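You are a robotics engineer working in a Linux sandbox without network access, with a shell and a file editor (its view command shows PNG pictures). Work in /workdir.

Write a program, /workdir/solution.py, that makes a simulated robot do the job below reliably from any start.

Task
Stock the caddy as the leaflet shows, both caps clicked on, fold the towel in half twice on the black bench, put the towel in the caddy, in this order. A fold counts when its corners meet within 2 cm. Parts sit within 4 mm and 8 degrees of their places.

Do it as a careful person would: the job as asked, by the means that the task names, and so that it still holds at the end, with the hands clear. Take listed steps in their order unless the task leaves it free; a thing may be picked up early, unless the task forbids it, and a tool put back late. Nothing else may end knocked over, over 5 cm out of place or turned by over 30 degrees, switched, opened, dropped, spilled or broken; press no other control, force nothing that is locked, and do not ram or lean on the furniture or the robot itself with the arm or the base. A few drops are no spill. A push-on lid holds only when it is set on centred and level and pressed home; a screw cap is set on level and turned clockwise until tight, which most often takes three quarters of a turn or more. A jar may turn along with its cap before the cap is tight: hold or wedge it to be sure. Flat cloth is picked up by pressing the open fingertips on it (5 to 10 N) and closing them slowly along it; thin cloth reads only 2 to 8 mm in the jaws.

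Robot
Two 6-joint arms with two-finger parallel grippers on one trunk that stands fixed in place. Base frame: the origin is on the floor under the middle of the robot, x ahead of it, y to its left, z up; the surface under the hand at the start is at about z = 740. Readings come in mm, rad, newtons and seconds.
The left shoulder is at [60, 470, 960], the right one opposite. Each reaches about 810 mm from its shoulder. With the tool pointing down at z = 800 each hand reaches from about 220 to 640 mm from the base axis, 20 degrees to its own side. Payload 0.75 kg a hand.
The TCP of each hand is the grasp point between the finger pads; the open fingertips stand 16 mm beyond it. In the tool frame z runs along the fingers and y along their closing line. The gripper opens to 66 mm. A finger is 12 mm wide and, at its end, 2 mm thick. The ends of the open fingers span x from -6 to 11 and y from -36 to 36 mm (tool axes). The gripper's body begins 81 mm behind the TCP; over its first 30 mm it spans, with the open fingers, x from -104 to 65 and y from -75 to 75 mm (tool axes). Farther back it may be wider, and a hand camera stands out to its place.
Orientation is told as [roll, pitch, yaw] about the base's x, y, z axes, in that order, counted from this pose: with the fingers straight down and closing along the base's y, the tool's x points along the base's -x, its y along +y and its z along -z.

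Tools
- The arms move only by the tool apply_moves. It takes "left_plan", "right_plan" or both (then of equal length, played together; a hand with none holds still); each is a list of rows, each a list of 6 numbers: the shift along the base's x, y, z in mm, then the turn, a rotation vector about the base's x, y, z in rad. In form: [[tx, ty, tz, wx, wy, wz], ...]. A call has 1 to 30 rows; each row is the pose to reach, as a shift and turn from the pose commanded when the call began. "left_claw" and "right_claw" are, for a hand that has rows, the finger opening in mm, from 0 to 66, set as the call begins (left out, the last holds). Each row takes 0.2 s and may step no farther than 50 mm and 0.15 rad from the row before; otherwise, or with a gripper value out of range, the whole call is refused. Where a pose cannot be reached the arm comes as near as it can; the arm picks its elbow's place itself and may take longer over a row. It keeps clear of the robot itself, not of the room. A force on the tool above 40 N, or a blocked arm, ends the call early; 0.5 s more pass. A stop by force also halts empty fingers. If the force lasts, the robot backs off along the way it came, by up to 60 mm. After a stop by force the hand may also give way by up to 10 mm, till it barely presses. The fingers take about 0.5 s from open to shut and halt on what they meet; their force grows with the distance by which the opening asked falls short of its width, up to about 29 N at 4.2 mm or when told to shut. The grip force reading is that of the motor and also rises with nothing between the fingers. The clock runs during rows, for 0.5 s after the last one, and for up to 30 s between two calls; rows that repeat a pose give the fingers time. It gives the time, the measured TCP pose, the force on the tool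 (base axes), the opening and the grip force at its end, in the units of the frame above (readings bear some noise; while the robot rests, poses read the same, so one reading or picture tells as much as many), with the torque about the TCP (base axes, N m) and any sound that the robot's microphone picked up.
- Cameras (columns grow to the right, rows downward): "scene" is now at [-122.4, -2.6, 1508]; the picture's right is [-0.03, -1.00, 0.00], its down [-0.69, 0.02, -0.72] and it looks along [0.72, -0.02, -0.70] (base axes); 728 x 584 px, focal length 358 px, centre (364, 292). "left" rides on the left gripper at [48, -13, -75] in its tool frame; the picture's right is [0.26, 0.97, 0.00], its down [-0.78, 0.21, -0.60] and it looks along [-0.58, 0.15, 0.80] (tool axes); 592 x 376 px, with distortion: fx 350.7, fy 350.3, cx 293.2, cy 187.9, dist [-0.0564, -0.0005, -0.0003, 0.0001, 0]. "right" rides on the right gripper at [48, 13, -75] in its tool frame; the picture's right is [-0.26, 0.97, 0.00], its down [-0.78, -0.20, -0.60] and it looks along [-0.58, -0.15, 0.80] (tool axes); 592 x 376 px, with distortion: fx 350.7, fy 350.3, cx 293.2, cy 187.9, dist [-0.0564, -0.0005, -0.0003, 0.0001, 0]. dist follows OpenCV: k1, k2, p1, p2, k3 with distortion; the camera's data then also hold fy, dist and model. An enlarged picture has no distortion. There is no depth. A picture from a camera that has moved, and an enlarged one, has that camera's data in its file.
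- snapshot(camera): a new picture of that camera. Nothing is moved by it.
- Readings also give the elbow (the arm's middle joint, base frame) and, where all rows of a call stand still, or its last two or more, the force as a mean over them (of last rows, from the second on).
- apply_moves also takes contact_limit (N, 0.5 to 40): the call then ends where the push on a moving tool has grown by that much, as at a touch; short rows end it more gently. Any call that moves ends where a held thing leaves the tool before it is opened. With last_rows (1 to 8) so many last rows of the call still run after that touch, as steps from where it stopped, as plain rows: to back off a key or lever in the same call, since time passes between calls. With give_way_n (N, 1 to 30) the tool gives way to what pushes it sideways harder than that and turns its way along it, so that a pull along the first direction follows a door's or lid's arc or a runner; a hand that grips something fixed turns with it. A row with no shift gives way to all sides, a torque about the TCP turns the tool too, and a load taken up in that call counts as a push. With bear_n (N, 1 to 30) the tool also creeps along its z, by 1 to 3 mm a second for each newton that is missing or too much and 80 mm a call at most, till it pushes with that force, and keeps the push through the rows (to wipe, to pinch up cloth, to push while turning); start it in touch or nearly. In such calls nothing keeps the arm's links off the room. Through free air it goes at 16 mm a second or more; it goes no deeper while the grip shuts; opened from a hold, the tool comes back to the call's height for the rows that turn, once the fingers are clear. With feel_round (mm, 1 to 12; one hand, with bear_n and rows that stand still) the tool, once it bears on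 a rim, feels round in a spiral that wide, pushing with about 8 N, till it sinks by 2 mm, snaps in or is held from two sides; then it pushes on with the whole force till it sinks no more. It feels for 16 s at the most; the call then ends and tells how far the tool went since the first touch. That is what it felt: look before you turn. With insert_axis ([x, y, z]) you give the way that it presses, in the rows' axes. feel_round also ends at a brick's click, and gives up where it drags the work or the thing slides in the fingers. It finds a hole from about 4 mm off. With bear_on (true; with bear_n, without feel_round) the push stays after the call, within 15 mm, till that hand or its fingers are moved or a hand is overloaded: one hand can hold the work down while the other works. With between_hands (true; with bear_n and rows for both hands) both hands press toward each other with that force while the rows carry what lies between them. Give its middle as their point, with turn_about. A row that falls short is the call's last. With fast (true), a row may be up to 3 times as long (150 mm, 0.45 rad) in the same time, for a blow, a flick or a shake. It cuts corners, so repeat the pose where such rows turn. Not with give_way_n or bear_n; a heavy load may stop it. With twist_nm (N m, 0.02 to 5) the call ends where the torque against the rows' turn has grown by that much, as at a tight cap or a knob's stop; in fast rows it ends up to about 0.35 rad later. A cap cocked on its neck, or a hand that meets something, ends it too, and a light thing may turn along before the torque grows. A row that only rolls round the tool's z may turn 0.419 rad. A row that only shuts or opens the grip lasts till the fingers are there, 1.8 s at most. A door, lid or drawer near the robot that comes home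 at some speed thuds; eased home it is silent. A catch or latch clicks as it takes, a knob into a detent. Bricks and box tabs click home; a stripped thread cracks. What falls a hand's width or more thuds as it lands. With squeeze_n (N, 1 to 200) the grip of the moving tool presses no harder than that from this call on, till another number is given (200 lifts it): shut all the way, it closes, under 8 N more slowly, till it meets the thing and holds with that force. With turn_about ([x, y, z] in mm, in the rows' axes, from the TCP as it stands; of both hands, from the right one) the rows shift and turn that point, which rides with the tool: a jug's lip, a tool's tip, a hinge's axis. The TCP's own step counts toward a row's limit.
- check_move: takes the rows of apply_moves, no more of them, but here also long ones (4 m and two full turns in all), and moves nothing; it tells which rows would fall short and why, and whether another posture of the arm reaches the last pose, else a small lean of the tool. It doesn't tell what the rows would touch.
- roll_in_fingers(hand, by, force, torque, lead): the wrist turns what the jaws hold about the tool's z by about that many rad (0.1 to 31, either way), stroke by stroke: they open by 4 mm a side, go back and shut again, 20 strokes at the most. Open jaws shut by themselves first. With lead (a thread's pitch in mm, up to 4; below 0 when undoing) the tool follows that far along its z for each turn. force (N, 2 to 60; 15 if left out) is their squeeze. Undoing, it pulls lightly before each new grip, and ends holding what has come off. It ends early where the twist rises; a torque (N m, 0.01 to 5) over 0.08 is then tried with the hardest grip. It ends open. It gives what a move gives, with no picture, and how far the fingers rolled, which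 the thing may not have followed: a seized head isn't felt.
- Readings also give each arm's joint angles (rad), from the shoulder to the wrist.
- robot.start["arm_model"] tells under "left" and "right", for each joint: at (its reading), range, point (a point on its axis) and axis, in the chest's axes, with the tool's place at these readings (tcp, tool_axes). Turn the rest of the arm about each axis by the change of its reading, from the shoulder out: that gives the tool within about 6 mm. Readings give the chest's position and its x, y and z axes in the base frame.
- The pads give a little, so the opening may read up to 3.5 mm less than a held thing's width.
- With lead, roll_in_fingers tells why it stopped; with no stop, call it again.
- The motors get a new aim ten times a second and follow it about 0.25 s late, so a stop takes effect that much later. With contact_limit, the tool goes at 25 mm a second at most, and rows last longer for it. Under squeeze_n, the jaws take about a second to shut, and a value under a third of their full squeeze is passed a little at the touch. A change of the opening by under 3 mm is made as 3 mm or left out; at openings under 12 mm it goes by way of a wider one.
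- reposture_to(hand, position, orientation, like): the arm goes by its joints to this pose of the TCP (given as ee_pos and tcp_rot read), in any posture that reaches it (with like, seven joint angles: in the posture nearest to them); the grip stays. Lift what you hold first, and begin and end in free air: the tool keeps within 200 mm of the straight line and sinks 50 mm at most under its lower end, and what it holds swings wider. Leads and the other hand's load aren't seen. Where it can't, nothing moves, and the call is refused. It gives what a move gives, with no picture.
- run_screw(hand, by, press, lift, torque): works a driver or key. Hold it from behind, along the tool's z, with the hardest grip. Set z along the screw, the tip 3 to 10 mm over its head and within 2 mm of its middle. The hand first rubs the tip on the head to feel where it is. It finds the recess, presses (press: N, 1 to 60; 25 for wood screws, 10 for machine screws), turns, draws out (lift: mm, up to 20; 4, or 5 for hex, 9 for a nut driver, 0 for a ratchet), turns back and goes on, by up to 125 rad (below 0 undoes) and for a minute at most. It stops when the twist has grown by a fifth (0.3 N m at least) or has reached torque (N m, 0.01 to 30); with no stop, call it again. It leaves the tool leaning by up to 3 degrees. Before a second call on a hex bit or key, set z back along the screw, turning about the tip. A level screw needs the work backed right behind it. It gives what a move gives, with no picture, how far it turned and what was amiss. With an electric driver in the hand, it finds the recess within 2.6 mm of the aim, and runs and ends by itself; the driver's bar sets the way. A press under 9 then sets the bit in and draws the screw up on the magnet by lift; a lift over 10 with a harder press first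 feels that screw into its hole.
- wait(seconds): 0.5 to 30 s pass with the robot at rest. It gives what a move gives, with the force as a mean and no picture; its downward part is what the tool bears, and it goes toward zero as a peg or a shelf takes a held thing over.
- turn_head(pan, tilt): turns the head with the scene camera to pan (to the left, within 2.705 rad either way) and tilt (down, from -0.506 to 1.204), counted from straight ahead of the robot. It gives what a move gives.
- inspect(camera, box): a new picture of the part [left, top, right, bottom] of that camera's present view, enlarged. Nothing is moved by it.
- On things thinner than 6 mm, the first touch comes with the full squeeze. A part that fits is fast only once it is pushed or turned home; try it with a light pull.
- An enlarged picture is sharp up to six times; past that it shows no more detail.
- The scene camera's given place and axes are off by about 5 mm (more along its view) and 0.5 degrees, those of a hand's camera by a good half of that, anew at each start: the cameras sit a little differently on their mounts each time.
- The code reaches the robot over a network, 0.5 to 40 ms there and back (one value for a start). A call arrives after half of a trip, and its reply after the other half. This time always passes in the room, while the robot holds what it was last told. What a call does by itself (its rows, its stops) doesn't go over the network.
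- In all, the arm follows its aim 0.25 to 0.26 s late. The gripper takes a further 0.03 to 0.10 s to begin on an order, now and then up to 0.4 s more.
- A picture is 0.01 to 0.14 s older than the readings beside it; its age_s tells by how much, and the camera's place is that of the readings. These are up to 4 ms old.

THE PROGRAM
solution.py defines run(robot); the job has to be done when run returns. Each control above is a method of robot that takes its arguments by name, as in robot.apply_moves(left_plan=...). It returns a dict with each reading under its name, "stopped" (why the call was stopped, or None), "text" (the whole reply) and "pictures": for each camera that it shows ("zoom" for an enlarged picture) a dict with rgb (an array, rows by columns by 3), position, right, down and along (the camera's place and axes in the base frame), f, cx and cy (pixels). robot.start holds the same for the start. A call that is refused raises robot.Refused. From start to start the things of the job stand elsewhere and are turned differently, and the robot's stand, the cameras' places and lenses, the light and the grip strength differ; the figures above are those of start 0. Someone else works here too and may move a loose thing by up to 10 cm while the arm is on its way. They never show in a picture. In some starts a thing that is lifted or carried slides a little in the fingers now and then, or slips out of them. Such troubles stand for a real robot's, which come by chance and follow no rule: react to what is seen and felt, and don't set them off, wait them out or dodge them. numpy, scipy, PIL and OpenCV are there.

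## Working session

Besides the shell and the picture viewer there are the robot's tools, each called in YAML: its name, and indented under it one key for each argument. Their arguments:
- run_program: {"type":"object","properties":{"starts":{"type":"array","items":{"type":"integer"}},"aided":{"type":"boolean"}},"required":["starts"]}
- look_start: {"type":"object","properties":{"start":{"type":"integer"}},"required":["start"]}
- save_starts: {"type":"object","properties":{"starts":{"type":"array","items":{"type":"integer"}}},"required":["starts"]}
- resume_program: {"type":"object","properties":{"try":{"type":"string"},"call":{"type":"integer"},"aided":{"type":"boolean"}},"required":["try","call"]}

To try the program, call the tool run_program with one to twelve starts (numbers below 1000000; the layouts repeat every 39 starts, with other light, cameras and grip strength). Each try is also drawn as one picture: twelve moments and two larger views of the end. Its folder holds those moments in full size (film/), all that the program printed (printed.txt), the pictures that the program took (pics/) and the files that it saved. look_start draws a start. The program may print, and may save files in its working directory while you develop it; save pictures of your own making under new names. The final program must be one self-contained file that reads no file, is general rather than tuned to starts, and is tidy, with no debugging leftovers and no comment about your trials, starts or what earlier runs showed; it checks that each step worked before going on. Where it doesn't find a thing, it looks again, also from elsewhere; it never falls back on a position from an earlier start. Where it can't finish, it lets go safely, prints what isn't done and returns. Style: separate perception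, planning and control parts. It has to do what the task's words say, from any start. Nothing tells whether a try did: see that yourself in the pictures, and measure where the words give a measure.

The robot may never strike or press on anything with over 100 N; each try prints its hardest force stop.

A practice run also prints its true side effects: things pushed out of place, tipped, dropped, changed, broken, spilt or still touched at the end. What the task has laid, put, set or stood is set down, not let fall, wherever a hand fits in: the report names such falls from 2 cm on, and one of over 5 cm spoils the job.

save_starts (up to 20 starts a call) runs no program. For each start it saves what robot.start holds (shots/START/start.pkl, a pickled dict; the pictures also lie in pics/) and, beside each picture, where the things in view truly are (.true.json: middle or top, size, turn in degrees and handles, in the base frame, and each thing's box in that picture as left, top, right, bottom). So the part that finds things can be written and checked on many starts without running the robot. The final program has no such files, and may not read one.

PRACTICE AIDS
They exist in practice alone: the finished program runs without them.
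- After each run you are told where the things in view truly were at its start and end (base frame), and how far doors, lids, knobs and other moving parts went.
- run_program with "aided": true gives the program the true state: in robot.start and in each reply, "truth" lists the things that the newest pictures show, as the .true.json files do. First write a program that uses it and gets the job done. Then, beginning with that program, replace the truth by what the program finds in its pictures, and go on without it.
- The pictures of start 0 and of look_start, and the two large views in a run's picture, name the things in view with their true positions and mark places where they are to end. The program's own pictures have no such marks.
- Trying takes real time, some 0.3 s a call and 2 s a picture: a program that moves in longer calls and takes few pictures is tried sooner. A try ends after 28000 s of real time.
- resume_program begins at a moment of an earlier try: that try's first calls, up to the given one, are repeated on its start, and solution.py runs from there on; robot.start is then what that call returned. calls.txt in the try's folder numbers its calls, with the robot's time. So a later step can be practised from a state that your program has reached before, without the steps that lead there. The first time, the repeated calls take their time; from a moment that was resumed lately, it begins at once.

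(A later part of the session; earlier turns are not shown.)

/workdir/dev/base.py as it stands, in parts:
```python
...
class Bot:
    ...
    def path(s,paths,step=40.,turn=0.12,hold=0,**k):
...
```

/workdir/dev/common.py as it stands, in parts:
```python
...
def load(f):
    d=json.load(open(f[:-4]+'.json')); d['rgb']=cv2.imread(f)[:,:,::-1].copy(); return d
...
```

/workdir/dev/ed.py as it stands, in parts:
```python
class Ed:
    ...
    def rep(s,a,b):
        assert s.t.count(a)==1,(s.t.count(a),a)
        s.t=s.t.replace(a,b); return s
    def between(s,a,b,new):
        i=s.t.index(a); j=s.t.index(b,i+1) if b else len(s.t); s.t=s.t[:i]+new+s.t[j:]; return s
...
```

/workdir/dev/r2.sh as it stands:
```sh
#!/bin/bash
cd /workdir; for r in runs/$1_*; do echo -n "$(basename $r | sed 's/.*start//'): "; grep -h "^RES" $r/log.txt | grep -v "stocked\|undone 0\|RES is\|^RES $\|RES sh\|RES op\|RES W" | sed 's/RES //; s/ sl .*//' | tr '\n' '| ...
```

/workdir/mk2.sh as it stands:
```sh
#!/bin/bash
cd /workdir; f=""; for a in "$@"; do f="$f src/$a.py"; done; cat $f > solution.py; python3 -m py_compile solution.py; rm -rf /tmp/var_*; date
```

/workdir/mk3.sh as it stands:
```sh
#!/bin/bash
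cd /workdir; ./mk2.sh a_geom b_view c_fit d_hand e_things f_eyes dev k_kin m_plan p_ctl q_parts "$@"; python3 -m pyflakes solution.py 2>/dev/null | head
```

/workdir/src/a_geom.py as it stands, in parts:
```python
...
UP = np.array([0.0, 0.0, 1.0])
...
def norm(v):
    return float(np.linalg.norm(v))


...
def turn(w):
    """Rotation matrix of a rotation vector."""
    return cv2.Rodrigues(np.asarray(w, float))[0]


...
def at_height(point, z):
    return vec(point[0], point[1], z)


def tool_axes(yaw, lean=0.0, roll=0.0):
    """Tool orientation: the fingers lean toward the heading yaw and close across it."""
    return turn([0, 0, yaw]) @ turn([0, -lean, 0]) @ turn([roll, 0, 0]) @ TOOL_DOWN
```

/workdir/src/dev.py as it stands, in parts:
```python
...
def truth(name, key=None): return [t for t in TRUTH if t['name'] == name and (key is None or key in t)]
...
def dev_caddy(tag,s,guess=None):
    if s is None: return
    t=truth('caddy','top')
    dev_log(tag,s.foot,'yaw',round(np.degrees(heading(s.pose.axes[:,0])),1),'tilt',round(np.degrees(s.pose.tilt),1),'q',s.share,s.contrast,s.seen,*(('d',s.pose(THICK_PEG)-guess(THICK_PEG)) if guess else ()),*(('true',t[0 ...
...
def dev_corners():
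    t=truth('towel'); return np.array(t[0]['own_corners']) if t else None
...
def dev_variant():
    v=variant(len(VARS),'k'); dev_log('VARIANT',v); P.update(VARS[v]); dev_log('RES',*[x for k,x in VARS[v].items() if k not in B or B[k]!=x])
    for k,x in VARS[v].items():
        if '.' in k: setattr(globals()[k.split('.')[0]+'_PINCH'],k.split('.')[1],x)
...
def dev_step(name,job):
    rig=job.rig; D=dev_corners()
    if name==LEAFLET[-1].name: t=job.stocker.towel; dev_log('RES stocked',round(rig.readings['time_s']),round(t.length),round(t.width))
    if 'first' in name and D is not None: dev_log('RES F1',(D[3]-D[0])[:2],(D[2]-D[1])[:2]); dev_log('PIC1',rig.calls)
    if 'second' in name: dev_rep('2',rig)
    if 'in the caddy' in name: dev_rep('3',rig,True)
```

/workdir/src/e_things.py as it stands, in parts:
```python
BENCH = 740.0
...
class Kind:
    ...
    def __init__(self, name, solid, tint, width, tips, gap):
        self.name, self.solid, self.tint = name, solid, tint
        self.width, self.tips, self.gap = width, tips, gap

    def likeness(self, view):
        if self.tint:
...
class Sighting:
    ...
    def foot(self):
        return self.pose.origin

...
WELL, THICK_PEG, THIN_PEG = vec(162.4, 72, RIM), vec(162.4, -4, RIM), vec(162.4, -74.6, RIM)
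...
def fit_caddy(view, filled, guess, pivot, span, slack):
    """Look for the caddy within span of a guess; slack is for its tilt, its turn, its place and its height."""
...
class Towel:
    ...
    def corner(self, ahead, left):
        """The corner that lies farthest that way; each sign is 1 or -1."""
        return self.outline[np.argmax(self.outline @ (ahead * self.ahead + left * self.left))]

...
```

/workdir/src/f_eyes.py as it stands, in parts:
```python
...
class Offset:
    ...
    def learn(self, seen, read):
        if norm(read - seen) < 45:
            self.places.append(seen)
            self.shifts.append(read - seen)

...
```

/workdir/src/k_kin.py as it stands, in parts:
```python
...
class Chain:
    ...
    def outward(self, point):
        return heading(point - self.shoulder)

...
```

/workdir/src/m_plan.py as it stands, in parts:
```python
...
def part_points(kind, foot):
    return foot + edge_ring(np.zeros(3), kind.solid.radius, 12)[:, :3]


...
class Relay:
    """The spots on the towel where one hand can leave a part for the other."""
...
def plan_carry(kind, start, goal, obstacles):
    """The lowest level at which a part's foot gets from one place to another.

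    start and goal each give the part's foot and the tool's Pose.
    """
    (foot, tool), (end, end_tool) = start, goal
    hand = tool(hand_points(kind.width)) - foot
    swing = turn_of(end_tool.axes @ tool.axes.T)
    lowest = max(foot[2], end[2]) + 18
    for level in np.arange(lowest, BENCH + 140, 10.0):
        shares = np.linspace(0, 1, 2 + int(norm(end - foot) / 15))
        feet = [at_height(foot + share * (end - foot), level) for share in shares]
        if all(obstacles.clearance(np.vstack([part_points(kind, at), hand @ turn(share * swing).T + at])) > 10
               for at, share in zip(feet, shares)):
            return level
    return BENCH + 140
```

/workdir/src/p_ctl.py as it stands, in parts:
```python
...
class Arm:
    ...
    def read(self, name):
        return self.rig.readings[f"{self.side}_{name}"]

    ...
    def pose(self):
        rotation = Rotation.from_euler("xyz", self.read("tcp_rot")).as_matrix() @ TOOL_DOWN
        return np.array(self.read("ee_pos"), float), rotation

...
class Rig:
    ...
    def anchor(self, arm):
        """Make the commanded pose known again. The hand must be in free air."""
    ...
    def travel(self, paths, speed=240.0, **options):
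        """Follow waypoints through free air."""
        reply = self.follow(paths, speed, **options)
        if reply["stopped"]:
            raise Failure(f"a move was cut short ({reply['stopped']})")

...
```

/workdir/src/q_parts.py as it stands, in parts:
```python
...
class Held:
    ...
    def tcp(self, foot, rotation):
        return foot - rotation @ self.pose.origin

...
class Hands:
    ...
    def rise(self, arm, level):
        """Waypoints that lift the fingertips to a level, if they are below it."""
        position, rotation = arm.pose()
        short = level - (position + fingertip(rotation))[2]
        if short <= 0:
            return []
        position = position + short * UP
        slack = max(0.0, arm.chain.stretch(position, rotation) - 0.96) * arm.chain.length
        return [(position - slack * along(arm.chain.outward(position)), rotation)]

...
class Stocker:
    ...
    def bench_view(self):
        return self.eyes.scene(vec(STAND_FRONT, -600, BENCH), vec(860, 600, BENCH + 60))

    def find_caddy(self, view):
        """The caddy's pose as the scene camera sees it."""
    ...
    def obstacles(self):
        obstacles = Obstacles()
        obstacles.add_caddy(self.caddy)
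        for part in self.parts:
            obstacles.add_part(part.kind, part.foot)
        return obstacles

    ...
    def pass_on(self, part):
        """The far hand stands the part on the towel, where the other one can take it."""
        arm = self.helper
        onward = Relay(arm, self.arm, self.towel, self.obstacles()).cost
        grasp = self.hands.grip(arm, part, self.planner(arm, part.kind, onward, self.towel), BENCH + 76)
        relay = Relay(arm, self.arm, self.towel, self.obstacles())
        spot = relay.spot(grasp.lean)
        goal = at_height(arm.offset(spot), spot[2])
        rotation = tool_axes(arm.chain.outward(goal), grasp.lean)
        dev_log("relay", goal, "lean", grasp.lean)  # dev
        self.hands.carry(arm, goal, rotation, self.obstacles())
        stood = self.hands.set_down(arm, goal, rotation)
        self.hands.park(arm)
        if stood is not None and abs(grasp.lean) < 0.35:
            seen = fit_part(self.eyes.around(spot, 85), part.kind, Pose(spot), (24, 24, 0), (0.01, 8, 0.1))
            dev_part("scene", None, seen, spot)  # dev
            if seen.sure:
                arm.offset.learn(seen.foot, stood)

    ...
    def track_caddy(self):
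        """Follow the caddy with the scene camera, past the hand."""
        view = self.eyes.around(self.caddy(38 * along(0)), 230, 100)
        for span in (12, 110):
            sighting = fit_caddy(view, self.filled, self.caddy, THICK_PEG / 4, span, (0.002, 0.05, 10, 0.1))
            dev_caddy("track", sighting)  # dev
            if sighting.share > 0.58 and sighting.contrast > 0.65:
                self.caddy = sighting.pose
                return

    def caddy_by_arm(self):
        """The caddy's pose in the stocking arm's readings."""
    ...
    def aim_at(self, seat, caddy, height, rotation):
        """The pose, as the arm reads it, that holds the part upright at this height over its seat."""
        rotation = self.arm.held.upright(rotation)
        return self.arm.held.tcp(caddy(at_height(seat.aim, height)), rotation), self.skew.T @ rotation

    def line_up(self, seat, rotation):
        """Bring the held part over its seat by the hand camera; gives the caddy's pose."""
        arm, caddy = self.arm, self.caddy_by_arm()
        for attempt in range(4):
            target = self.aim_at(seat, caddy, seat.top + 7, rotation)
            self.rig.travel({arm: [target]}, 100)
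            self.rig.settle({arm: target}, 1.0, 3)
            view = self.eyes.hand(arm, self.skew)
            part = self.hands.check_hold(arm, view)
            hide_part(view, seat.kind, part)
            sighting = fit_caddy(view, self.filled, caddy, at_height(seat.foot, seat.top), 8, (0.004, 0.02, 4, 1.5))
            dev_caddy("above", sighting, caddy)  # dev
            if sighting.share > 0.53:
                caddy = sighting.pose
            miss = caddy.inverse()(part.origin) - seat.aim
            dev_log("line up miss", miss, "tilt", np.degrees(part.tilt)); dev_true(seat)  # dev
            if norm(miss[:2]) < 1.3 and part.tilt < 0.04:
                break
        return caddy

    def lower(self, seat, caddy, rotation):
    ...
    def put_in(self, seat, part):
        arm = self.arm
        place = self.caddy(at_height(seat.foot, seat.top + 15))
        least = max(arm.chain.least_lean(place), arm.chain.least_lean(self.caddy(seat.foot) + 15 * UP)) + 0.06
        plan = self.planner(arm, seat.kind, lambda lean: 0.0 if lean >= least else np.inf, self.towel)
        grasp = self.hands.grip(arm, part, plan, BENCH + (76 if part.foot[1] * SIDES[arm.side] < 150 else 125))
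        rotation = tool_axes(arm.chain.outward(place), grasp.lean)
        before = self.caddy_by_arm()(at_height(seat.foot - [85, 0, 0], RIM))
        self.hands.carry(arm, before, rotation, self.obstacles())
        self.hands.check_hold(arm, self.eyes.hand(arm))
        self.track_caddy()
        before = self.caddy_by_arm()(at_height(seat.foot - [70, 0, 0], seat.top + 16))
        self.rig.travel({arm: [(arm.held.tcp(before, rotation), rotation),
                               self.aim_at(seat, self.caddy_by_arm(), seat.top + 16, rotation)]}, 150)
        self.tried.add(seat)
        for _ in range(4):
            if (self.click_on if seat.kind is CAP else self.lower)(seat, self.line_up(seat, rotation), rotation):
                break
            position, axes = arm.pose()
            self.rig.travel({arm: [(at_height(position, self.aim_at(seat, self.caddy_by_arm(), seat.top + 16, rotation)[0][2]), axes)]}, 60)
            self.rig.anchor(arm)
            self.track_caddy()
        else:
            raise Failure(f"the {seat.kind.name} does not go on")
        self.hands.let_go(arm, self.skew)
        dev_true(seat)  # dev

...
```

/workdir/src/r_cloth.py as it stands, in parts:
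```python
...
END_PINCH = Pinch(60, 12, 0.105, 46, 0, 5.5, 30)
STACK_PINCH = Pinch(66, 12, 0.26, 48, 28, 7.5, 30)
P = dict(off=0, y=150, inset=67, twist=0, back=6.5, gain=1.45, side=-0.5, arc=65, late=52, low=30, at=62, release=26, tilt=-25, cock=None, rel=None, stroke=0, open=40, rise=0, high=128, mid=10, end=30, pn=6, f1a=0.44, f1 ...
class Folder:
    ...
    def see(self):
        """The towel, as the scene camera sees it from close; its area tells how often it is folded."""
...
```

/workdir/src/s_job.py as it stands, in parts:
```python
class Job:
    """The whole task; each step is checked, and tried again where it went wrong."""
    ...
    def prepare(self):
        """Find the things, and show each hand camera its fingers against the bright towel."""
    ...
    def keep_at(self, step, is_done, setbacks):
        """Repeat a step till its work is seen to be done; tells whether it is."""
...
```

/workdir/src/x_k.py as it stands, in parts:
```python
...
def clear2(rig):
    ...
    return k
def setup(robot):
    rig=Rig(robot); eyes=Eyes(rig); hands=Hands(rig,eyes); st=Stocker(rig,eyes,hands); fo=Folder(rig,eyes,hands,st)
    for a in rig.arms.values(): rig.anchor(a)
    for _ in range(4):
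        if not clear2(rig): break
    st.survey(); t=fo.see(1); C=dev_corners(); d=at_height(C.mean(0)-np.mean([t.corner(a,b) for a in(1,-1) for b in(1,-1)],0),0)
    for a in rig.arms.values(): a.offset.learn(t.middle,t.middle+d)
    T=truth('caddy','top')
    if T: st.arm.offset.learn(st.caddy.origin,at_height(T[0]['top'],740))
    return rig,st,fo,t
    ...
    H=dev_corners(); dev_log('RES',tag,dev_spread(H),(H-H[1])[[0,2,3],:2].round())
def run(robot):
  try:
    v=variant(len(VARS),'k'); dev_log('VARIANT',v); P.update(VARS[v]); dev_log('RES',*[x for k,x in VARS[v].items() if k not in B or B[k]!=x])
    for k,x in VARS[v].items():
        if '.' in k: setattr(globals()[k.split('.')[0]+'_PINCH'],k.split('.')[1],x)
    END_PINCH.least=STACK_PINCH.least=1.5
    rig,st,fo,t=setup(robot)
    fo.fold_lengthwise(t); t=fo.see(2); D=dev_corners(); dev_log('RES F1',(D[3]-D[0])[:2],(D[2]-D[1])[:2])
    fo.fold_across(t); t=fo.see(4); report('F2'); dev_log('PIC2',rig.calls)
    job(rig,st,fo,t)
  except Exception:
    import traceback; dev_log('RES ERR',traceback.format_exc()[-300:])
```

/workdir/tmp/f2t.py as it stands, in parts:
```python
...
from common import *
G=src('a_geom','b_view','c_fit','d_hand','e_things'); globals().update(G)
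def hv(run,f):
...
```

```bash
cd /workdir; cat > tmp/e1.py <<'E'
import sys; sys.path.insert(0,'dev')
from ed import Ed
with Ed('e_things') as e:
    e.rep("""        self.width, self.tips, self.gap = width, tips, gap
""","""        self.width, self.tips, self.gap = width, tips, gap
        self.slide = solid.height - tips
""")
    e.rep("""    and the gap to leave under it when it is let go.\"\"\"""","""    and the gap to leave under it when it is let go; slide is how far it can slide in the jaws.\"\"\"""")
with Ed('m_plan') as e:
    e.rep("""    \"\"\"The lowest level at which a part's foot gets from one place to another.
""","""    \"\"\"The lowest level at which a part's foot gets from one place to another, even if it slides in the jaws.
""")
    e.rep("""    lowest = max(foot[2], end[2]) + 18
    for level in np.arange(lowest, BENCH + 140, 10.0):""","""    part = part_points(kind, (6 - kind.slide) * UP)
    for level in np.arange(max(foot[2], end[2]) + 18, BENCH + 140, 6.0):""")
    e.rep("""np.vstack([part_points(kind, at), hand @ turn(share * swing).T + at])) > 10""","""np.vstack([part, hand @ turn(share * swing).T]) + at) > 10""")
with Ed('q_parts') as e:
    e.rep("""        for span in (12, 110):
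            sighting = fit_caddy(view, self.filled, self.caddy, THICK_PEG / 4, span, (0.002, 0.05, 10, 0.1))
            dev_caddy("track", sighting)  # dev
            if sighting.share > 0.58 and sighting.contrast > 0.65:
                self.caddy = sighting.pose
                return
""","""        for span in (12, 110):
            sighting = fit_caddy(view, self.filled, self.caddy, THICK_PEG / 4, span, (0.002, 0.05, 10, 0.1))
            dev_caddy("track", sighting)  # dev
            if sighting.share > 0.52 and sighting.contrast > 0.75:
                self.caddy = sighting.pose
                return
        self.caddy = self.find_caddy(self.bench_view())
""")
    e.rep("""            if sighting.share > 0.53:
                caddy = sighting.pose
            miss""","""            if sighting.share > 0.53:
                caddy = sighting.pose
            else:
                self.track_caddy()
                caddy = self.caddy_by_arm()
            miss""")
    e.rep("""            if norm(miss[:2]) < 1.3 and part.tilt < 0.04:
                break
        return caddy
""","""            if norm(miss[:2]) > 12:
                self.rise_over(seat, caddy, rotation)
            elif norm(miss[:2]) < 1.3 and part.tilt < 0.04:
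                break
        return caddy
""")
    e.rep("""    def line_up(self, seat, rotation):""","""    def rise_over(self, seat, caddy, rotation):
        \"\"\"Lift the held part straight up, till it is clear of its seat.\"\"\"
        position, axes = self.arm.pose()
        height = self.aim_at(seat, caddy, seat.top + 16, rotation)[0][2]
        self.rig.travel({self.arm: [(at_height(position, height), axes)]}, 60)
        self.rig.anchor(self.arm)

    def line_up(self, seat, rotation):""")
    e.rep("""            position, axes = arm.pose()
            self.rig.travel({arm: [(at_height(position, self.aim_at(seat, self.caddy_by_arm(), seat.top + 16, rotation)[0][2]), axes)]}, 60)
            self.rig.anchor(arm)
            self.track_caddy()
""","""            self.rise_over(seat, self.caddy_by_arm(), rotation)
            self.track_caddy()
""")
    e.rep("""        place = self.caddy(at_height(seat.foot, seat.top + 15))
""","""        clear = seat.top + max(16.0, 0.8 * seat.kind.slide)
        place = self.caddy(at_height(seat.foot, clear))
""")
    e.rep("""seat.foot - [70, 0, 0], seat.top + 16))
        self.rig.travel({arm: [(arm.held.tcp(before, rotation), rotation),
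                               self.aim_at(seat, self.caddy_by_arm(), seat.top + 16, rotation)]}, 150)""","""seat.foot - [70, 0, 0], clear))
        self.rig.travel({arm: [(arm.held.tcp(before, rotation), rotation),
                               self.aim_at(seat, self.caddy_by_arm(), clear, rotation)]}, 150)""")
    e.between("""        position, rotation = arm.pose()
        lean = float(np.arccos(-rotation[2, 2]))""","""        goal = at_height(arm.offset(spot), spot[2])
        rotation = tool_axes(arm.chain.outward(goal), lean)""","""        lean = float(np.arccos(-arm.pose()[1][2, 2]))
        spot = Relay(arm, self.arm, self.towel, self.obstacles()).spot(lean)
        self.caddy_read = None
""")
E
cat dev/ed.py; python3 tmp/e1.py; grep -n "def put_aside" -A18 src/q_parts.py; python3 - <<'E'
import json,glob
for s in (0,1,2):
    d=json.load(open(glob.glob(f'/workdir/shots/{s}/pics/*scene*.true.json')[0]))
    for t in (d if isinstance(d,list) else d.get('things',d)):
        if t['name']=='towel': print(t)
E
```

```text
class Ed:
    def __init__(s,name): s.f=f'/workdir/src/{name}.py'; s.t=open(s.f).read()
    def rep(s,a,b):
        assert s.t.count(a)==1,(s.t.count(a),a)
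        s.t=s.t.replace(a,b); return s
    def between(s,a,b,new):
        i=s.t.index(a); j=s.t.index(b,i+1) if b else len(s.t); s.t=s.t[:i]+new+s.t[j:]; return s
    def __enter__(s): return s
    def __exit__(s,t,*a):
        if t is None: open(s.f,'w').write(s.t)
499:    def put_aside(self, arm):
500-        """Stand a part that is still held where it can be taken again."""
501-        if arm.held is None or arm.opening < arm.held.kind.width - 12:
502-            arm.held = None
503-            return
504-        lean = float(np.arccos(-arm.pose()[1][2, 2]))
505-        spot = Relay(arm, self.arm, self.towel, self.obstacles()).spot(lean)
506-        self.caddy_read = None
507-        goal = at_height(arm.offset(spot), spot[2])
508-        rotation = tool_axes(arm.chain.outward(goal), lean)
509-        self.hands.carry(arm, goal, rotation, self.obstacles())
510-        self.hands.set_down(arm, goal, rotation)
511-
512-    def advance(self, seat):
513-        """One step toward filling a seat."""
514-        self.survey()
515-        if self.caddy_read is None:
516-            self.inspect()
517-        if seat in self.tried and self.is_seated(seat):
{'name': 'towel', 'centre': [488.0, -34.0, 743.0], 'corners': [[621.0, 173.0, 743.0], [324.0, 166.0, 743.0], [346.0, -235.0, 743.0], [643.0, -228.0, 743.0]], 'top_z': 746.0, 'own_corners': [[324.0, 166.0, 743.0], [346.0, -235.0, 743.0], [643.0, -228.0, 743.0], [621.0, 173.0, 743.0]], 'lies_open': 1.0, 'box': [289, 295, 455, 393]}
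{'name': 'towel', 'centre': [419.0, -24.0, 743.0], 'corners': [[274.0, 190.0, 743.0], [261.0, -212.0, 743.0], [557.0, -231.0, 743.0], [571.0, 170.0, 743.0]], 'top_z': 746.0, 'own_corners': [[274.0, 190.0, 743.0], [261.0, -212.0, 743.0], [557.0, -231.0, 743.0], [571.0, 170.0, 743.0]], 'lies_open': 1.0, 'box': [289, 303, 442, 393]}
{'name': 'towel', 'centre': [439.0, -71.0, 743.0], 'corners': [[584.0, 129.0, 743.0], [287.0, 138.0, 743.0], [288.0, -265.0, 743.0], [585.0, -274.0, 743.0]], 'top_z': 746.0, 'own_corners': [[287.0, 138.0, 743.0], [288.0, -265.0, 743.0], [585.0, -274.0, 743.0], [584.0, 129.0, 743.0]], 'lies_open': 1.0, 'box': [311, 229, 470, 320]}
```

```bash
cd /workdir; python3 - <<'E'
t=open('src/x_k.py').read()
i=t.index('def setup')
open('src/x_k.py','w').write(t[:i]+'''def run(robot):
    dev_variant()
    END_PINCH.least=STACK_PINCH.least=1.5
    job=Job(robot); rig,st,fo=job.rig,job.stocker,job.folder
    for a in rig.arms.values(): rig.anchor(a)
    for _ in range(4):
        if not clear2(rig): break
    job.prepare(); t=fo.see()[0]; C=dev_corners(); d=at_height(C.mean(0)-np.mean([t.corner(a,b) for a in(1,-1) for b in(1,-1)],0),0)
    for a in rig.arms.values(): a.offset.learn(t.middle,t.middle+d)
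    T=truth('caddy','top')
    if T: st.arm.offset.learn(st.caddy.origin,at_height(T[0]['top'],740))
    steps=[("the towel's first fold", fo.advance, lambda: fo.folds >= 1, 1),("the towel's second fold", fo.advance, lambda: fo.folds >= 2, 1),("the towel in the caddy", fo.advance, lambda: fo.stowed, 1)][:P.get('n',3)]
    while steps and job.keep_at(*steps[0][1:]):
        dev_step(steps[0][0], job); steps.pop(0)
''')
E
cat > src/x_v.py <<'E'
B={}
VARS=[dict(f1a=.8,f1b=.9),dict(f1a=1.1,f1b=1.1),dict(f1a=1.35,f1b=1.35),dict(f1a=1.1,f1b=1.1,f1m=.8)]
E
./mk3.sh r_cloth x_v s_job x_k; rm -rf /tmp/var_k
```

```text
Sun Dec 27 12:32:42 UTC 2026
```

run_program:
  starts: [23,1,9,15,27,37,62,40,48,54,66,76]
  aided: true

```text
start 23: the program ran to its end; ended at 228 s after 143 calls; force stops 0; side effects: none; picture: runs/049_start23/film.png
truly, at the start (base frame, mm): round brush middle [291.0, 258.0, 768.0], turned -108.0 degrees; red tape roll middle [744.0, 230.0, 749.0], turned -55.0 degrees; blue tape roll middle [450.0, 245.0, 749.0], turned 56.0 degrees; waste bag roll middle [440.0, 438.0, 770.0], turned -33.0 degrees; peg cap middle [629.0, 247.0, 748.0], turned -99.0 degrees; peg cap middle [562.0, 209.0, 748.0], turned -4.0 degrees; towel middle [432.0, -39.0, 743.0], its own corners [[295.0, 180.0, 743.0], [267.0, -221.0, 743.0], [563.0, -251.0, 743.0], [590.0, 150.0, 743.0]], 100% lying open; black bench top [564.0, -30.0, 740.0], turned 0.0 degrees; caddy top [410.0, -375.0, 744.0], turned -90.0 degrees; caddy middle [448.0, -375.0, 790.0], turned -90.0 degrees
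truly, at the end (base frame, mm): round brush middle [348.0, 517.0, 768.0], turned -107.0 degrees; red tape roll middle [744.0, 230.0, 749.0], turned -55.0 degrees; blue tape roll middle [590.0, 517.0, 749.0], turned 89.0 degrees; waste bag roll middle [440.0, 438.0, 770.0], turned -33.0 degrees; peg cap middle [629.0, 247.0, 748.0], turned -99.0 degrees; peg cap middle [470.0, 512.0, 748.0], turned -8.0 degrees; towel middle [402.0, -387.0, 758.0], its own corners [[334.0, -305.0, 767.0], [322.0, -305.0, 747.0], [319.0, -293.0, 751.0], [330.0, -295.0, 760.0]], 26% lying open; black bench top [564.0, -30.0, 740.0], turned 0.0 degrees; caddy top [410.0, -375.0, 744.0], turned -90.0 degrees; caddy middle [448.0, -375.0, 790.0], turned -90.0 degrees

start 1: the program ran to its end; ended at 119 s after 74 calls; force stops 0; side effects: none; picture: runs/049_start1/film.png
truly, at the start (base frame, mm): round brush middle [244.0, 275.0, 768.0], turned 168.0 degrees; red tape roll middle [540.0, 407.0, 749.0], turned -113.0 degrees; blue tape roll middle [335.0, 242.0, 749.0], turned -109.0 degrees; waste bag roll middle [310.0, 405.0, 770.0], turned 28.0 degrees; peg cap middle [614.0, 235.0, 748.0], turned -56.0 degrees; peg cap middle [620.0, 350.0, 748.0], turned 21.0 degrees; towel middle [419.0, -24.0, 743.0], its own corners [[274.0, 190.0, 743.0], [261.0, -212.0, 743.0], [557.0, -231.0, 743.0], [571.0, 170.0, 743.0]], 100% lying open; black bench top [514.0, -30.0, 740.0], turned 0.0 degrees; caddy top [360.0, -375.0, 744.0], turned -90.0 degrees; caddy middle [398.0, -375.0, 790.0], turned -90.0 degrees
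truly, at the end (base frame, mm): round brush middle [244.0, 275.0, 768.0], turned 168.0 degrees; red tape roll middle [407.0, 513.0, 749.0], turned -115.0 degrees; blue tape roll middle [464.0, 516.0, 749.0], turned -109.0 degrees; waste bag roll middle [345.0, 513.0, 770.0], turned 29.0 degrees; peg cap middle [614.0, 235.0, 748.0], turned -56.0 degrees; peg cap middle [620.0, 350.0, 748.0], turned 21.0 degrees; towel middle [412.0, -24.0, 744.0], its own corners [[289.0, 184.0, 743.0], [281.0, -213.0, 743.0], [534.0, -227.0, 743.0], [532.0, 173.0, 743.0]], 89% lying open; black bench top [514.0, -30.0, 740.0], turned 0.0 degrees; caddy top [360.0, -375.0, 744.0], turned -90.0 degrees; caddy middle [398.0, -375.0, 790.0], turned -90.0 degrees; leaflet middle [713.0, -358.0, 873.0], turned -93.0 degrees
Setback: the fingers did not catch the towel cleanly
Setback: the towel's edge is not where it should be

start 9: the program ran to its end; ended at 191 s after 128 calls; force stops 0; side effects: none; picture: runs/049_start9/film.png
truly, at the start (base frame, mm): round brush middle [609.0, 299.0, 768.0], turned 67.0 degrees; red tape roll middle [354.0, 438.0, 749.0], turned -143.0 degrees; blue tape roll middle [387.0, 243.0, 749.0], turned 163.0 degrees; waste bag roll middle [280.0, 439.0, 770.0], turned -11.0 degrees; peg cap middle [248.0, 339.0, 748.0], turned 49.0 degrees; peg cap middle [434.0, 389.0, 748.0], turned -149.0 degrees; towel middle [452.0, -9.0, 743.0], its own corners [[294.0, 196.0, 743.0], [305.0, -206.0, 743.0], [602.0, -208.0, 743.0], [591.0, 194.0, 743.0]], 100% lying open; black bench top [514.0, -30.0, 740.0], turned 0.0 degrees; caddy top [360.0, -375.0, 744.0], turned -90.0 degrees; caddy middle [398.0, -375.0, 790.0], turned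 -90.0 degrees
truly, at the end (base frame, mm): round brush middle [609.0, 299.0, 768.0], turned 67.0 degrees; red tape roll middle [354.0, 438.0, 749.0], turned -143.0 degrees; blue tape roll middle [344.0, 515.0, 749.0], turned 167.0 degrees; waste bag roll middle [280.0, 439.0, 770.0], turned -11.0 degrees; peg cap middle [248.0, 339.0, 748.0], turned 49.0 degrees; peg cap middle [406.0, 515.0, 748.0], turned -149.0 degrees; towel middle [337.0, -388.0, 758.0], its own corners [[257.0, -315.0, 766.0], [256.0, -311.0, 747.0], [253.0, -307.0, 752.0], [251.0, -303.0, 761.0]], 26% lying open; black bench top [514.0, -30.0, 740.0], turned 0.0 degrees; caddy top [360.0, -375.0, 744.0], turned -90.0 degrees; caddy middle [397.0, -375.0, 790.0], turned -90.0 degrees

start 15: the program ran to its end; ended at 216 s after 138 calls; force stops 0; side effects: none; picture: runs/049_start15/film.png
truly, at the start (base frame, mm): round brush middle [697.0, 350.0, 768.0], turned -23.0 degrees; red tape roll middle [594.0, 323.0, 749.0], turned 7.0 degrees; blue tape roll middle [426.0, 238.0, 749.0], turned -90.0 degrees; waste bag roll middle [565.0, 233.0, 770.0], turned -97.0 degrees; peg cap middle [333.0, 224.0, 748.0], turned 162.0 degrees; peg cap middle [680.0, 186.0, 748.0], turned -170.0 degrees; towel middle [467.0, -38.0, 743.0], its own corners [[307.0, 166.0, 743.0], [321.0, -236.0, 743.0], [618.0, -236.0, 743.0], [604.0, 166.0, 743.0]], 100% lying open; black bench top [614.0, -30.0, 740.0], turned 0.0 degrees; caddy top [460.0, -375.0, 744.0], turned -90.0 degrees; caddy middle [498.0, -375.0, 790.0], turned -90.0 degrees
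truly, at the end (base frame, mm): round brush middle [697.0, 350.0, 768.0], turned -23.0 degrees; red tape roll middle [594.0, 323.0, 749.0], turned 7.0 degrees; blue tape roll middle [520.0, 512.0, 749.0], turned -89.0 degrees; waste bag roll middle [349.0, 510.0, 770.0], turned -96.0 degrees; peg cap middle [457.0, 511.0, 748.0], turned 163.0 degrees; peg cap middle [680.0, 186.0, 748.0], turned -170.0 degrees; towel middle [444.0, -397.0, 760.0], its own corners [[357.0, -327.0, 765.0], [367.0, -318.0, 747.0], [365.0, -315.0, 753.0], [358.0, -313.0, 759.0]], 25% lying open; black bench top [614.0, -30.0, 740.0], turned 0.0 degrees; caddy top [460.0, -375.0, 744.0], turned -90.0 degrees; caddy middle [497.0, -375.0, 790.0], turned -90.0 degrees

start 27: the program ran to its end; ended at 187 s after 123 calls; force stops 0; side effects: none; picture: runs/049_start27/film.png
truly, at the start (base frame, mm): round brush middle [417.0, 453.0, 768.0], turned -120.0 degrees; red tape roll middle [681.0, 152.0, 749.0], turned -125.0 degrees; blue tape roll middle [342.0, 334.0, 749.0], turned 35.0 degrees; waste bag roll middle [481.0, 223.0, 770.0], turned -109.0 degrees; peg cap middle [618.0, 357.0, 748.0], turned 127.0 degrees; peg cap middle [593.0, 235.0, 748.0], turned -39.0 degrees; towel middle [470.0, -26.0, 743.0], its own corners [[329.0, 191.0, 743.0], [309.0, -211.0, 743.0], [605.0, -236.0, 743.0], [625.0, 166.0, 743.0]], 100% lying open; black bench top [614.0, -30.0, 740.0], turned 0.0 degrees; caddy top [460.0, -375.0, 744.0], turned -90.0 degrees
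truly, at the end (base frame, mm): round brush middle [417.0, 441.0, 768.0], turned -119.0 degrees; red tape roll middle [681.0, 152.0, 749.0], turned -125.0 degrees; blue tape roll middle [404.0, 516.0, 749.0], turned 32.0 degrees; waste bag roll middle [345.0, 516.0, 770.0], turned -111.0 degrees; peg cap middle [618.0, 357.0, 748.0], turned 127.0 degrees; peg cap middle [593.0, 235.0, 748.0], turned -39.0 degrees; towel middle [446.0, -389.0, 758.0], its own corners [[373.0, -310.0, 765.0], [372.0, -311.0, 747.0], [367.0, -294.0, 747.0], [373.0, -295.0, 760.0]], 26% lying open; black bench top [614.0, -30.0, 740.0], turned 0.0 degrees; caddy top [460.0, -375.0, 744.0], turned -90.0 degrees; caddy middle [497.0, -375.0, 790.0], turned -90.0 degrees

start 37: the program ran to its end; ended at 210 s after 136 calls; force stops 0; side effects: none; picture: runs/049_start37/film.png
truly, at the start (base frame, mm): round brush middle [358.0, 423.0, 768.0], turned 113.0 degrees; red tape roll middle [572.0, 416.0, 749.0], turned 31.0 degrees; blue tape roll middle [478.0, 237.0, 749.0], turned -101.0 degrees; waste bag roll middle [501.0, 487.0, 770.0], turned -97.0 degrees; peg cap middle [356.0, 302.0, 748.0], turned 112.0 degrees; peg cap middle [563.0, 286.0, 748.0], turned -41.0 degrees; towel middle [516.0, -44.0, 743.0], its own corners [[365.0, 166.0, 743.0], [363.0, -236.0, 743.0], [660.0, -247.0, 743.0], [662.0, 154.0, 743.0]], 100% lying open; black bench top [614.0, -30.0, 740.0], turned 0.0 degrees; caddy top [460.0, -375.0, 744.0], turned -90.0 degrees; caddy middle [498.0, -375.0, 790.0], turned -90.0 degrees
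truly, at the end (base frame, mm): round brush middle [344.0, 512.0, 768.0], turned 113.0 degrees; red tape roll middle [572.0, 416.0, 749.0], turned 31.0 degrees; blue tape roll middle [407.0, 513.0, 749.0], turned -101.0 degrees; waste bag roll middle [471.0, 472.0, 756.0], turned -61.0 degrees; peg cap middle [463.0, 514.0, 748.0], turned 112.0 degrees; peg cap middle [530.0, 515.0, 748.0], turned -36.0 degrees; towel middle [462.0, -396.0, 760.0], its own corners [[376.0, -320.0, 765.0], [390.0, -325.0, 747.0], [382.0, -316.0, 752.0], [377.0, -311.0, 758.0]], 25% lying open; black bench top [614.0, -30.0, 740.0], turned 0.0 degrees; caddy top [460.0, -375.0, 744.0], turned -90.0 degrees; caddy middle [497.0, -375.0, 790.0], turned -90.0 degrees

start 62: the program ran to its end; ended at 236 s after 147 calls; force stops 0; side effects: none; picture: runs/049_start62/film.png
truly, at the start (base frame, mm): round brush middle [291.0, 258.0, 768.0], turned -108.0 degrees; red tape roll middle [744.0, 230.0, 749.0], turned -55.0 degrees; blue tape roll middle [450.0, 245.0, 749.0], turned 56.0 degrees; waste bag roll middle [440.0, 438.0, 770.0], turned -33.0 degrees; peg cap middle [629.0, 247.0, 748.0], turned -99.0 degrees; peg cap middle [562.0, 209.0, 748.0], turned -4.0 degrees; towel middle [432.0, -39.0, 743.0], its own corners [[295.0, 180.0, 743.0], [267.0, -221.0, 743.0], [563.0, -251.0, 743.0], [590.0, 150.0, 743.0]], 100% lying open; black bench top [564.0, -30.0, 740.0], turned 0.0 degrees; caddy top [410.0, -375.0, 744.0], turned -90.0 degrees; caddy middle [448.0, -375.0, 790.0], turned -90.0 degrees; leaflet middle [750.0, -371.0, 873.0], turned -83.0 degrees
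truly, at the end (base frame, mm): round brush middle [350.0, 517.0, 768.0], turned -108.0 degrees; red tape roll middle [744.0, 230.0, 749.0], turned -55.0 degrees; blue tape roll middle [641.0, 536.0, 749.0], turned 58.0 degrees; waste bag roll middle [519.0, 518.0, 770.0], turned -32.0 degrees; peg cap middle [629.0, 247.0, 748.0], turned -99.0 degrees; peg cap middle [461.0, 513.0, 748.0], turned -6.0 degrees; towel middle [399.0, -391.0, 759.0], its own corners [[320.0, -313.0, 766.0], [319.0, -322.0, 747.0], [316.0, -309.0, 751.0], [315.0, -302.0, 759.0]], 25% lying open; black bench top [564.0, -30.0, 740.0], turned 0.0 degrees; caddy top [410.0, -375.0, 744.0], turned -90.0 degrees; caddy middle [448.0, -375.0, 790.0], turned -90.0 degrees

start 40: the program ran to its end; ended at 205 s after 129 calls; force stops 0; side effects: none; picture: runs/049_start40/film.png
truly, at the start (base frame, mm): round brush middle [244.0, 275.0, 768.0], turned 168.0 degrees; red tape roll middle [540.0, 407.0, 749.0], turned -113.0 degrees; blue tape roll middle [335.0, 242.0, 749.0], turned -109.0 degrees; waste bag roll middle [310.0, 405.0, 770.0], turned 28.0 degrees; peg cap middle [614.0, 235.0, 748.0], turned -56.0 degrees; peg cap middle [620.0, 350.0, 748.0], turned 21.0 degrees; towel middle [419.0, -24.0, 743.0], its own corners [[274.0, 190.0, 743.0], [261.0, -212.0, 743.0], [557.0, -231.0, 743.0], [571.0, 170.0, 743.0]], 100% lying open; black bench top [514.0, -30.0, 740.0], turned 0.0 degrees; caddy top [360.0, -375.0, 744.0], turned -90.0 degrees; caddy middle [398.0, -375.0, 790.0], turned -90.0 degrees
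truly, at the end (base frame, mm): round brush middle [244.0, 275.0, 768.0], turned 168.0 degrees; red tape roll middle [404.0, 515.0, 749.0], turned -116.0 degrees; blue tape roll middle [466.0, 514.0, 749.0], turned -111.0 degrees; waste bag roll middle [343.0, 517.0, 770.0], turned 28.0 degrees; peg cap middle [614.0, 235.0, 748.0], turned -56.0 degrees; peg cap middle [620.0, 350.0, 748.0], turned 21.0 degrees; towel middle [361.0, -387.0, 758.0], its own corners [[282.0, -308.0, 765.0], [292.0, -302.0, 747.0], [290.0, -290.0, 751.0], [281.0, -297.0, 759.0]], 26% lying open; black bench top [514.0, -30.0, 740.0], turned 0.0 degrees; caddy top [360.0, -375.0, 744.0], turned -90.0 degrees; caddy middle [397.0, -375.0, 790.0], turned -90.0 degrees; leaflet middle [713.0, -358.0, 873.0], turned -93.0 degrees

start 48: the program ran to its end; ended at 181 s after 122 calls; force stops 0; side effects: none; picture: runs/049_start48/film.png
truly, at the start (base frame, mm): round brush middle [609.0, 299.0, 768.0], turned 67.0 degrees; red tape roll middle [354.0, 438.0, 749.0], turned -143.0 degrees; blue tape roll middle [387.0, 243.0, 749.0], turned 163.0 degrees; waste bag roll middle [280.0, 439.0, 770.0], turned -11.0 degrees; peg cap middle [248.0, 339.0, 748.0], turned 49.0 degrees; peg cap middle [434.0, 389.0, 748.0], turned -149.0 degrees; towel middle [452.0, -9.0, 743.0], its own corners [[294.0, 196.0, 743.0], [305.0, -206.0, 743.0], [602.0, -208.0, 743.0], [591.0, 194.0, 743.0]], 100% lying open; black bench top [514.0, -30.0, 740.0], turned 0.0 degrees; caddy top [360.0, -375.0, 744.0], turned -90.0 degrees; caddy middle [398.0, -375.0, 790.0], turned -90.0 degrees; leaflet middle [714.0, -281.0, 873.0], turned -88.0 degrees
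truly, at the end (base frame, mm): round brush middle [609.0, 299.0, 768.0], turned 67.0 degrees; red tape roll middle [354.0, 438.0, 749.0], turned -143.0 degrees; blue tape roll middle [344.0, 515.0, 749.0], turned 163.0 degrees; waste bag roll middle [280.0, 439.0, 770.0], turned -11.0 degrees; peg cap middle [248.0, 339.0, 748.0], turned 49.0 degrees; peg cap middle [404.0, 516.0, 748.0], turned -150.0 degrees; towel middle [343.0, -394.0, 760.0], its own corners [[271.0, -306.0, 767.0], [272.0, -314.0, 747.0], [271.0, -304.0, 752.0], [268.0, -298.0, 759.0]], 25% lying open; black bench top [514.0, -30.0, 740.0], turned 0.0 degrees; caddy top [360.0, -375.0, 744.0], turned -90.0 degrees; caddy middle [397.0, -375.0, 790.0], turned -90.0 degrees

start 54: the program ran to its end; ended at 209 s after 136 calls; force stops 0; side effects: none; picture: runs/049_start54/film.png
truly, at the start (base frame, mm): round brush middle [697.0, 350.0, 768.0], turned -23.0 degrees; red tape roll middle [594.0, 323.0, 749.0], turned 7.0 degrees; blue tape roll middle [426.0, 238.0, 749.0], turned -90.0 degrees; waste bag roll middle [565.0, 233.0, 770.0], turned -97.0 degrees; peg cap middle [333.0, 224.0, 748.0], turned 162.0 degrees; peg cap middle [680.0, 186.0, 748.0], turned -170.0 degrees; towel middle [467.0, -38.0, 743.0], its own corners [[307.0, 166.0, 743.0], [321.0, -236.0, 743.0], [618.0, -236.0, 743.0], [604.0, 166.0, 743.0]], 100% lying open; black bench top [614.0, -30.0, 740.0], turned 0.0 degrees; caddy top [460.0, -375.0, 744.0], turned -90.0 degrees
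truly, at the end (base frame, mm): round brush middle [697.0, 350.0, 768.0], turned -23.0 degrees; red tape roll middle [594.0, 323.0, 749.0], turned 7.0 degrees; blue tape roll middle [404.0, 513.0, 749.0], turned -89.0 degrees; waste bag roll middle [353.0, 508.0, 770.0], turned -100.0 degrees; peg cap middle [460.0, 515.0, 748.0], turned 161.0 degrees; peg cap middle [680.0, 186.0, 748.0], turned -170.0 degrees; towel middle [445.0, -389.0, 758.0], its own corners [[369.0, -300.0, 766.0], [372.0, -309.0, 747.0], [373.0, -298.0, 752.0], [365.0, -295.0, 759.0]], 26% lying open; black bench top [614.0, -30.0, 740.0], turned 0.0 degrees; caddy top [460.0, -375.0, 744.0], turned -90.0 degrees; caddy middle [497.0, -375.0, 790.0], turned -90.0 degrees

start 66: the program crashed; ended at 41 s after 24 calls; force stops 1, the hardest at 40 N; side effects: none; picture: runs/049_start66/film.png
truly, at the start (base frame, mm): round brush middle [417.0, 453.0, 768.0], turned -120.0 degrees; red tape roll middle [681.0, 152.0, 749.0], turned -125.0 degrees; blue tape roll middle [342.0, 334.0, 749.0], turned 35.0 degrees; waste bag roll middle [481.0, 223.0, 770.0], turned -109.0 degrees; peg cap middle [618.0, 357.0, 748.0], turned 127.0 degrees; peg cap middle [593.0, 235.0, 748.0], turned -39.0 degrees; towel middle [470.0, -26.0, 743.0], its own corners [[329.0, 191.0, 743.0], [309.0, -211.0, 743.0], [605.0, -236.0, 743.0], [625.0, 166.0, 743.0]], 100% lying open; black bench top [614.0, -30.0, 740.0], turned 0.0 degrees; caddy top [460.0, -375.0, 744.0], turned -90.0 degrees
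truly, at the end (base frame, mm): round brush middle [417.0, 440.0, 768.0], turned -119.0 degrees; red tape roll middle [681.0, 152.0, 749.0], turned -125.0 degrees; blue tape roll middle [458.0, 513.0, 749.0], turned 35.0 degrees; waste bag roll middle [346.0, 515.0, 770.0], turned -110.0 degrees; peg cap middle [618.0, 357.0, 748.0], turned 127.0 degrees; peg cap middle [593.0, 235.0, 748.0], turned -39.0 degrees; towel middle [470.0, -26.0, 743.0], its own corners [[329.0, 191.0, 743.0], [309.0, -211.0, 743.0], [605.0, -236.0, 743.0], [625.0, 166.0, 743.0]], 100% lying open; black bench top [614.0, -30.0, 740.0], turned 0.0 degrees; caddy top [460.0, -375.0, 744.0], turned -90.0 degrees; caddy middle [498.0, -375.0, 790.0], turned -90.0 degrees
Traceback (most recent call last):
  File "solution.py", line 2097, in run
    job.prepare(); t=fo.see()[0]; C=dev_corners(); d=at_height(C.mean(0)-np.mean([t.corner(a,b) for a in(1,-1) for b in(1,-1)],0),0)
    ~~~~~~~~~~~^^
  File "solution.py", line 2025, in prepare
    self.stocker.survey()
    ~~~~~~~~~~~~~~~~~~~^^
  File "solution.py", line 1457, in survey
    self.towel, self.caddy = Towel(view), self.find_caddy(view)
                             ~~~~~^^^^^^
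  File "solution.py", line 604, in __init__
    raise Failure("the towel is not to be seen")
<run_path>.Failure: the towel is not to be seen

start 76: the program ran to its end; ended at 213 s after 134 calls; force stops 0; side effects: none; picture: runs/049_start76/film.png
truly, at the start (base frame, mm): round brush middle [358.0, 423.0, 768.0], turned 113.0 degrees; red tape roll middle [572.0, 416.0, 749.0], turned 31.0 degrees; blue tape roll middle [478.0, 237.0, 749.0], turned -101.0 degrees; waste bag roll middle [501.0, 487.0, 770.0], turned -97.0 degrees; peg cap middle [356.0, 302.0, 748.0], turned 112.0 degrees; peg cap middle [563.0, 286.0, 748.0], turned -41.0 degrees; towel middle [516.0, -44.0, 743.0], its own corners [[365.0, 166.0, 743.0], [363.0, -236.0, 743.0], [660.0, -247.0, 743.0], [662.0, 154.0, 743.0]], 100% lying open; black bench top [614.0, -30.0, 740.0], turned 0.0 degrees; caddy top [460.0, -375.0, 744.0], turned -90.0 degrees
truly, at the end (base frame, mm): round brush middle [345.0, 514.0, 768.0], turned 113.0 degrees; red tape roll middle [572.0, 416.0, 749.0], turned 31.0 degrees; blue tape roll middle [403.0, 512.0, 749.0], turned -97.0 degrees; waste bag roll middle [494.0, 485.0, 770.0], turned -107.0 degrees; peg cap middle [465.0, 514.0, 748.0], turned 112.0 degrees; towel middle [455.0, -389.0, 758.0], its own corners [[374.0, -316.0, 766.0], [372.0, -310.0, 747.0], [371.0, -302.0, 752.0], [373.0, -306.0, 760.0]], 25% lying open; black bench top [614.0, -30.0, 740.0], turned 0.0 degrees; caddy top [460.0, -375.0, 744.0], turned -90.0 degrees; caddy middle [497.0, -375.0, 790.0], turned -90.0 degrees
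```

```bash
cd /workdir; dev/r2.sh 049
```

```text
1: 1.1 1.1 0.8|FAIL 58 the fingers did not catch the towel cleanly|FAIL 71 the towel's edge is not where it should be|
15: 0.8 0.9|F1 [4,-14] [3,-9]|mv 16 2|2 16 [[9,-1],[3,-10],[10,-12]]|3 14 [[10,9],[2,-3],[9,-5]]|
23: 1.1 1.1|F1 [9,-12] [1,-10]|mv 10 3|2 21 [[-19,-5],[1,-10],[-11,-15]]|3 19 [[-12,-0],[3,-12],[-8,-10]]|
27: 0.8 0.9|F1 [9,-13] [3,-13]|mv 30 -1|2 17 [[-11,-4],[3,-13],[-4,-13]]|3 18 [[-1,-1],[5,-17],[-1,-16]]|
37: 1.1 1.1|F1 [3,-8] [7,-7]|mv 28 5|2 17 [[13,8],[8,-7],[11,-9]]|3 19 [[14,-5],[8,-9],[13,-14]]|
40: 1.1 1.1 0.8|F1 [6,-13] [5,-11]|mv 21 2|2 17 [[6,-1],[5,-11],[12,-12]]|3 20 [[10,6],[2,-12],[11,-5]]|
48: 0.8 0.9|F1 [7,-12] [1,-10]|mv 18 4|2 13 [[-4,-1],[2,-10],[2,-13]]|3 16 [[1,-8],[1,-10],[4,-16]]|
54: 1.35 1.35|F1 [11,-15] [-1,-12]|mv 15 1|2 17 [[-3,-8],[-2,-12],[5,-16]]|3 16 [[3,-9],[-1,-11],[7,-14]]|
62: 1.1 1.1 0.8|F1 [6,-10] [1,-8]|mv 19 5|2 15 [[-2,3],[1,-8],[2,-11]]|3 20 [[-1,-9],[3,-13],[4,-20]]|
66: 1.35 1.35|
76: 1.35 1.35|F1 [5,-13] [-1,-12]|mv 20 5|2 12 [[-6,-5],[-1,-12],[-3,-12]]|3 14 [[-2,6],[1,-8],[-1,-4]]|
9: 1.1 1.1|F1 [13,-10] [23,-17]|mv 19 -11|2 18 [[-11,-7],[-2,-14],[-1,-18]]|3 13 [[-1,4],[3,-4],[5,-8]]|
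```

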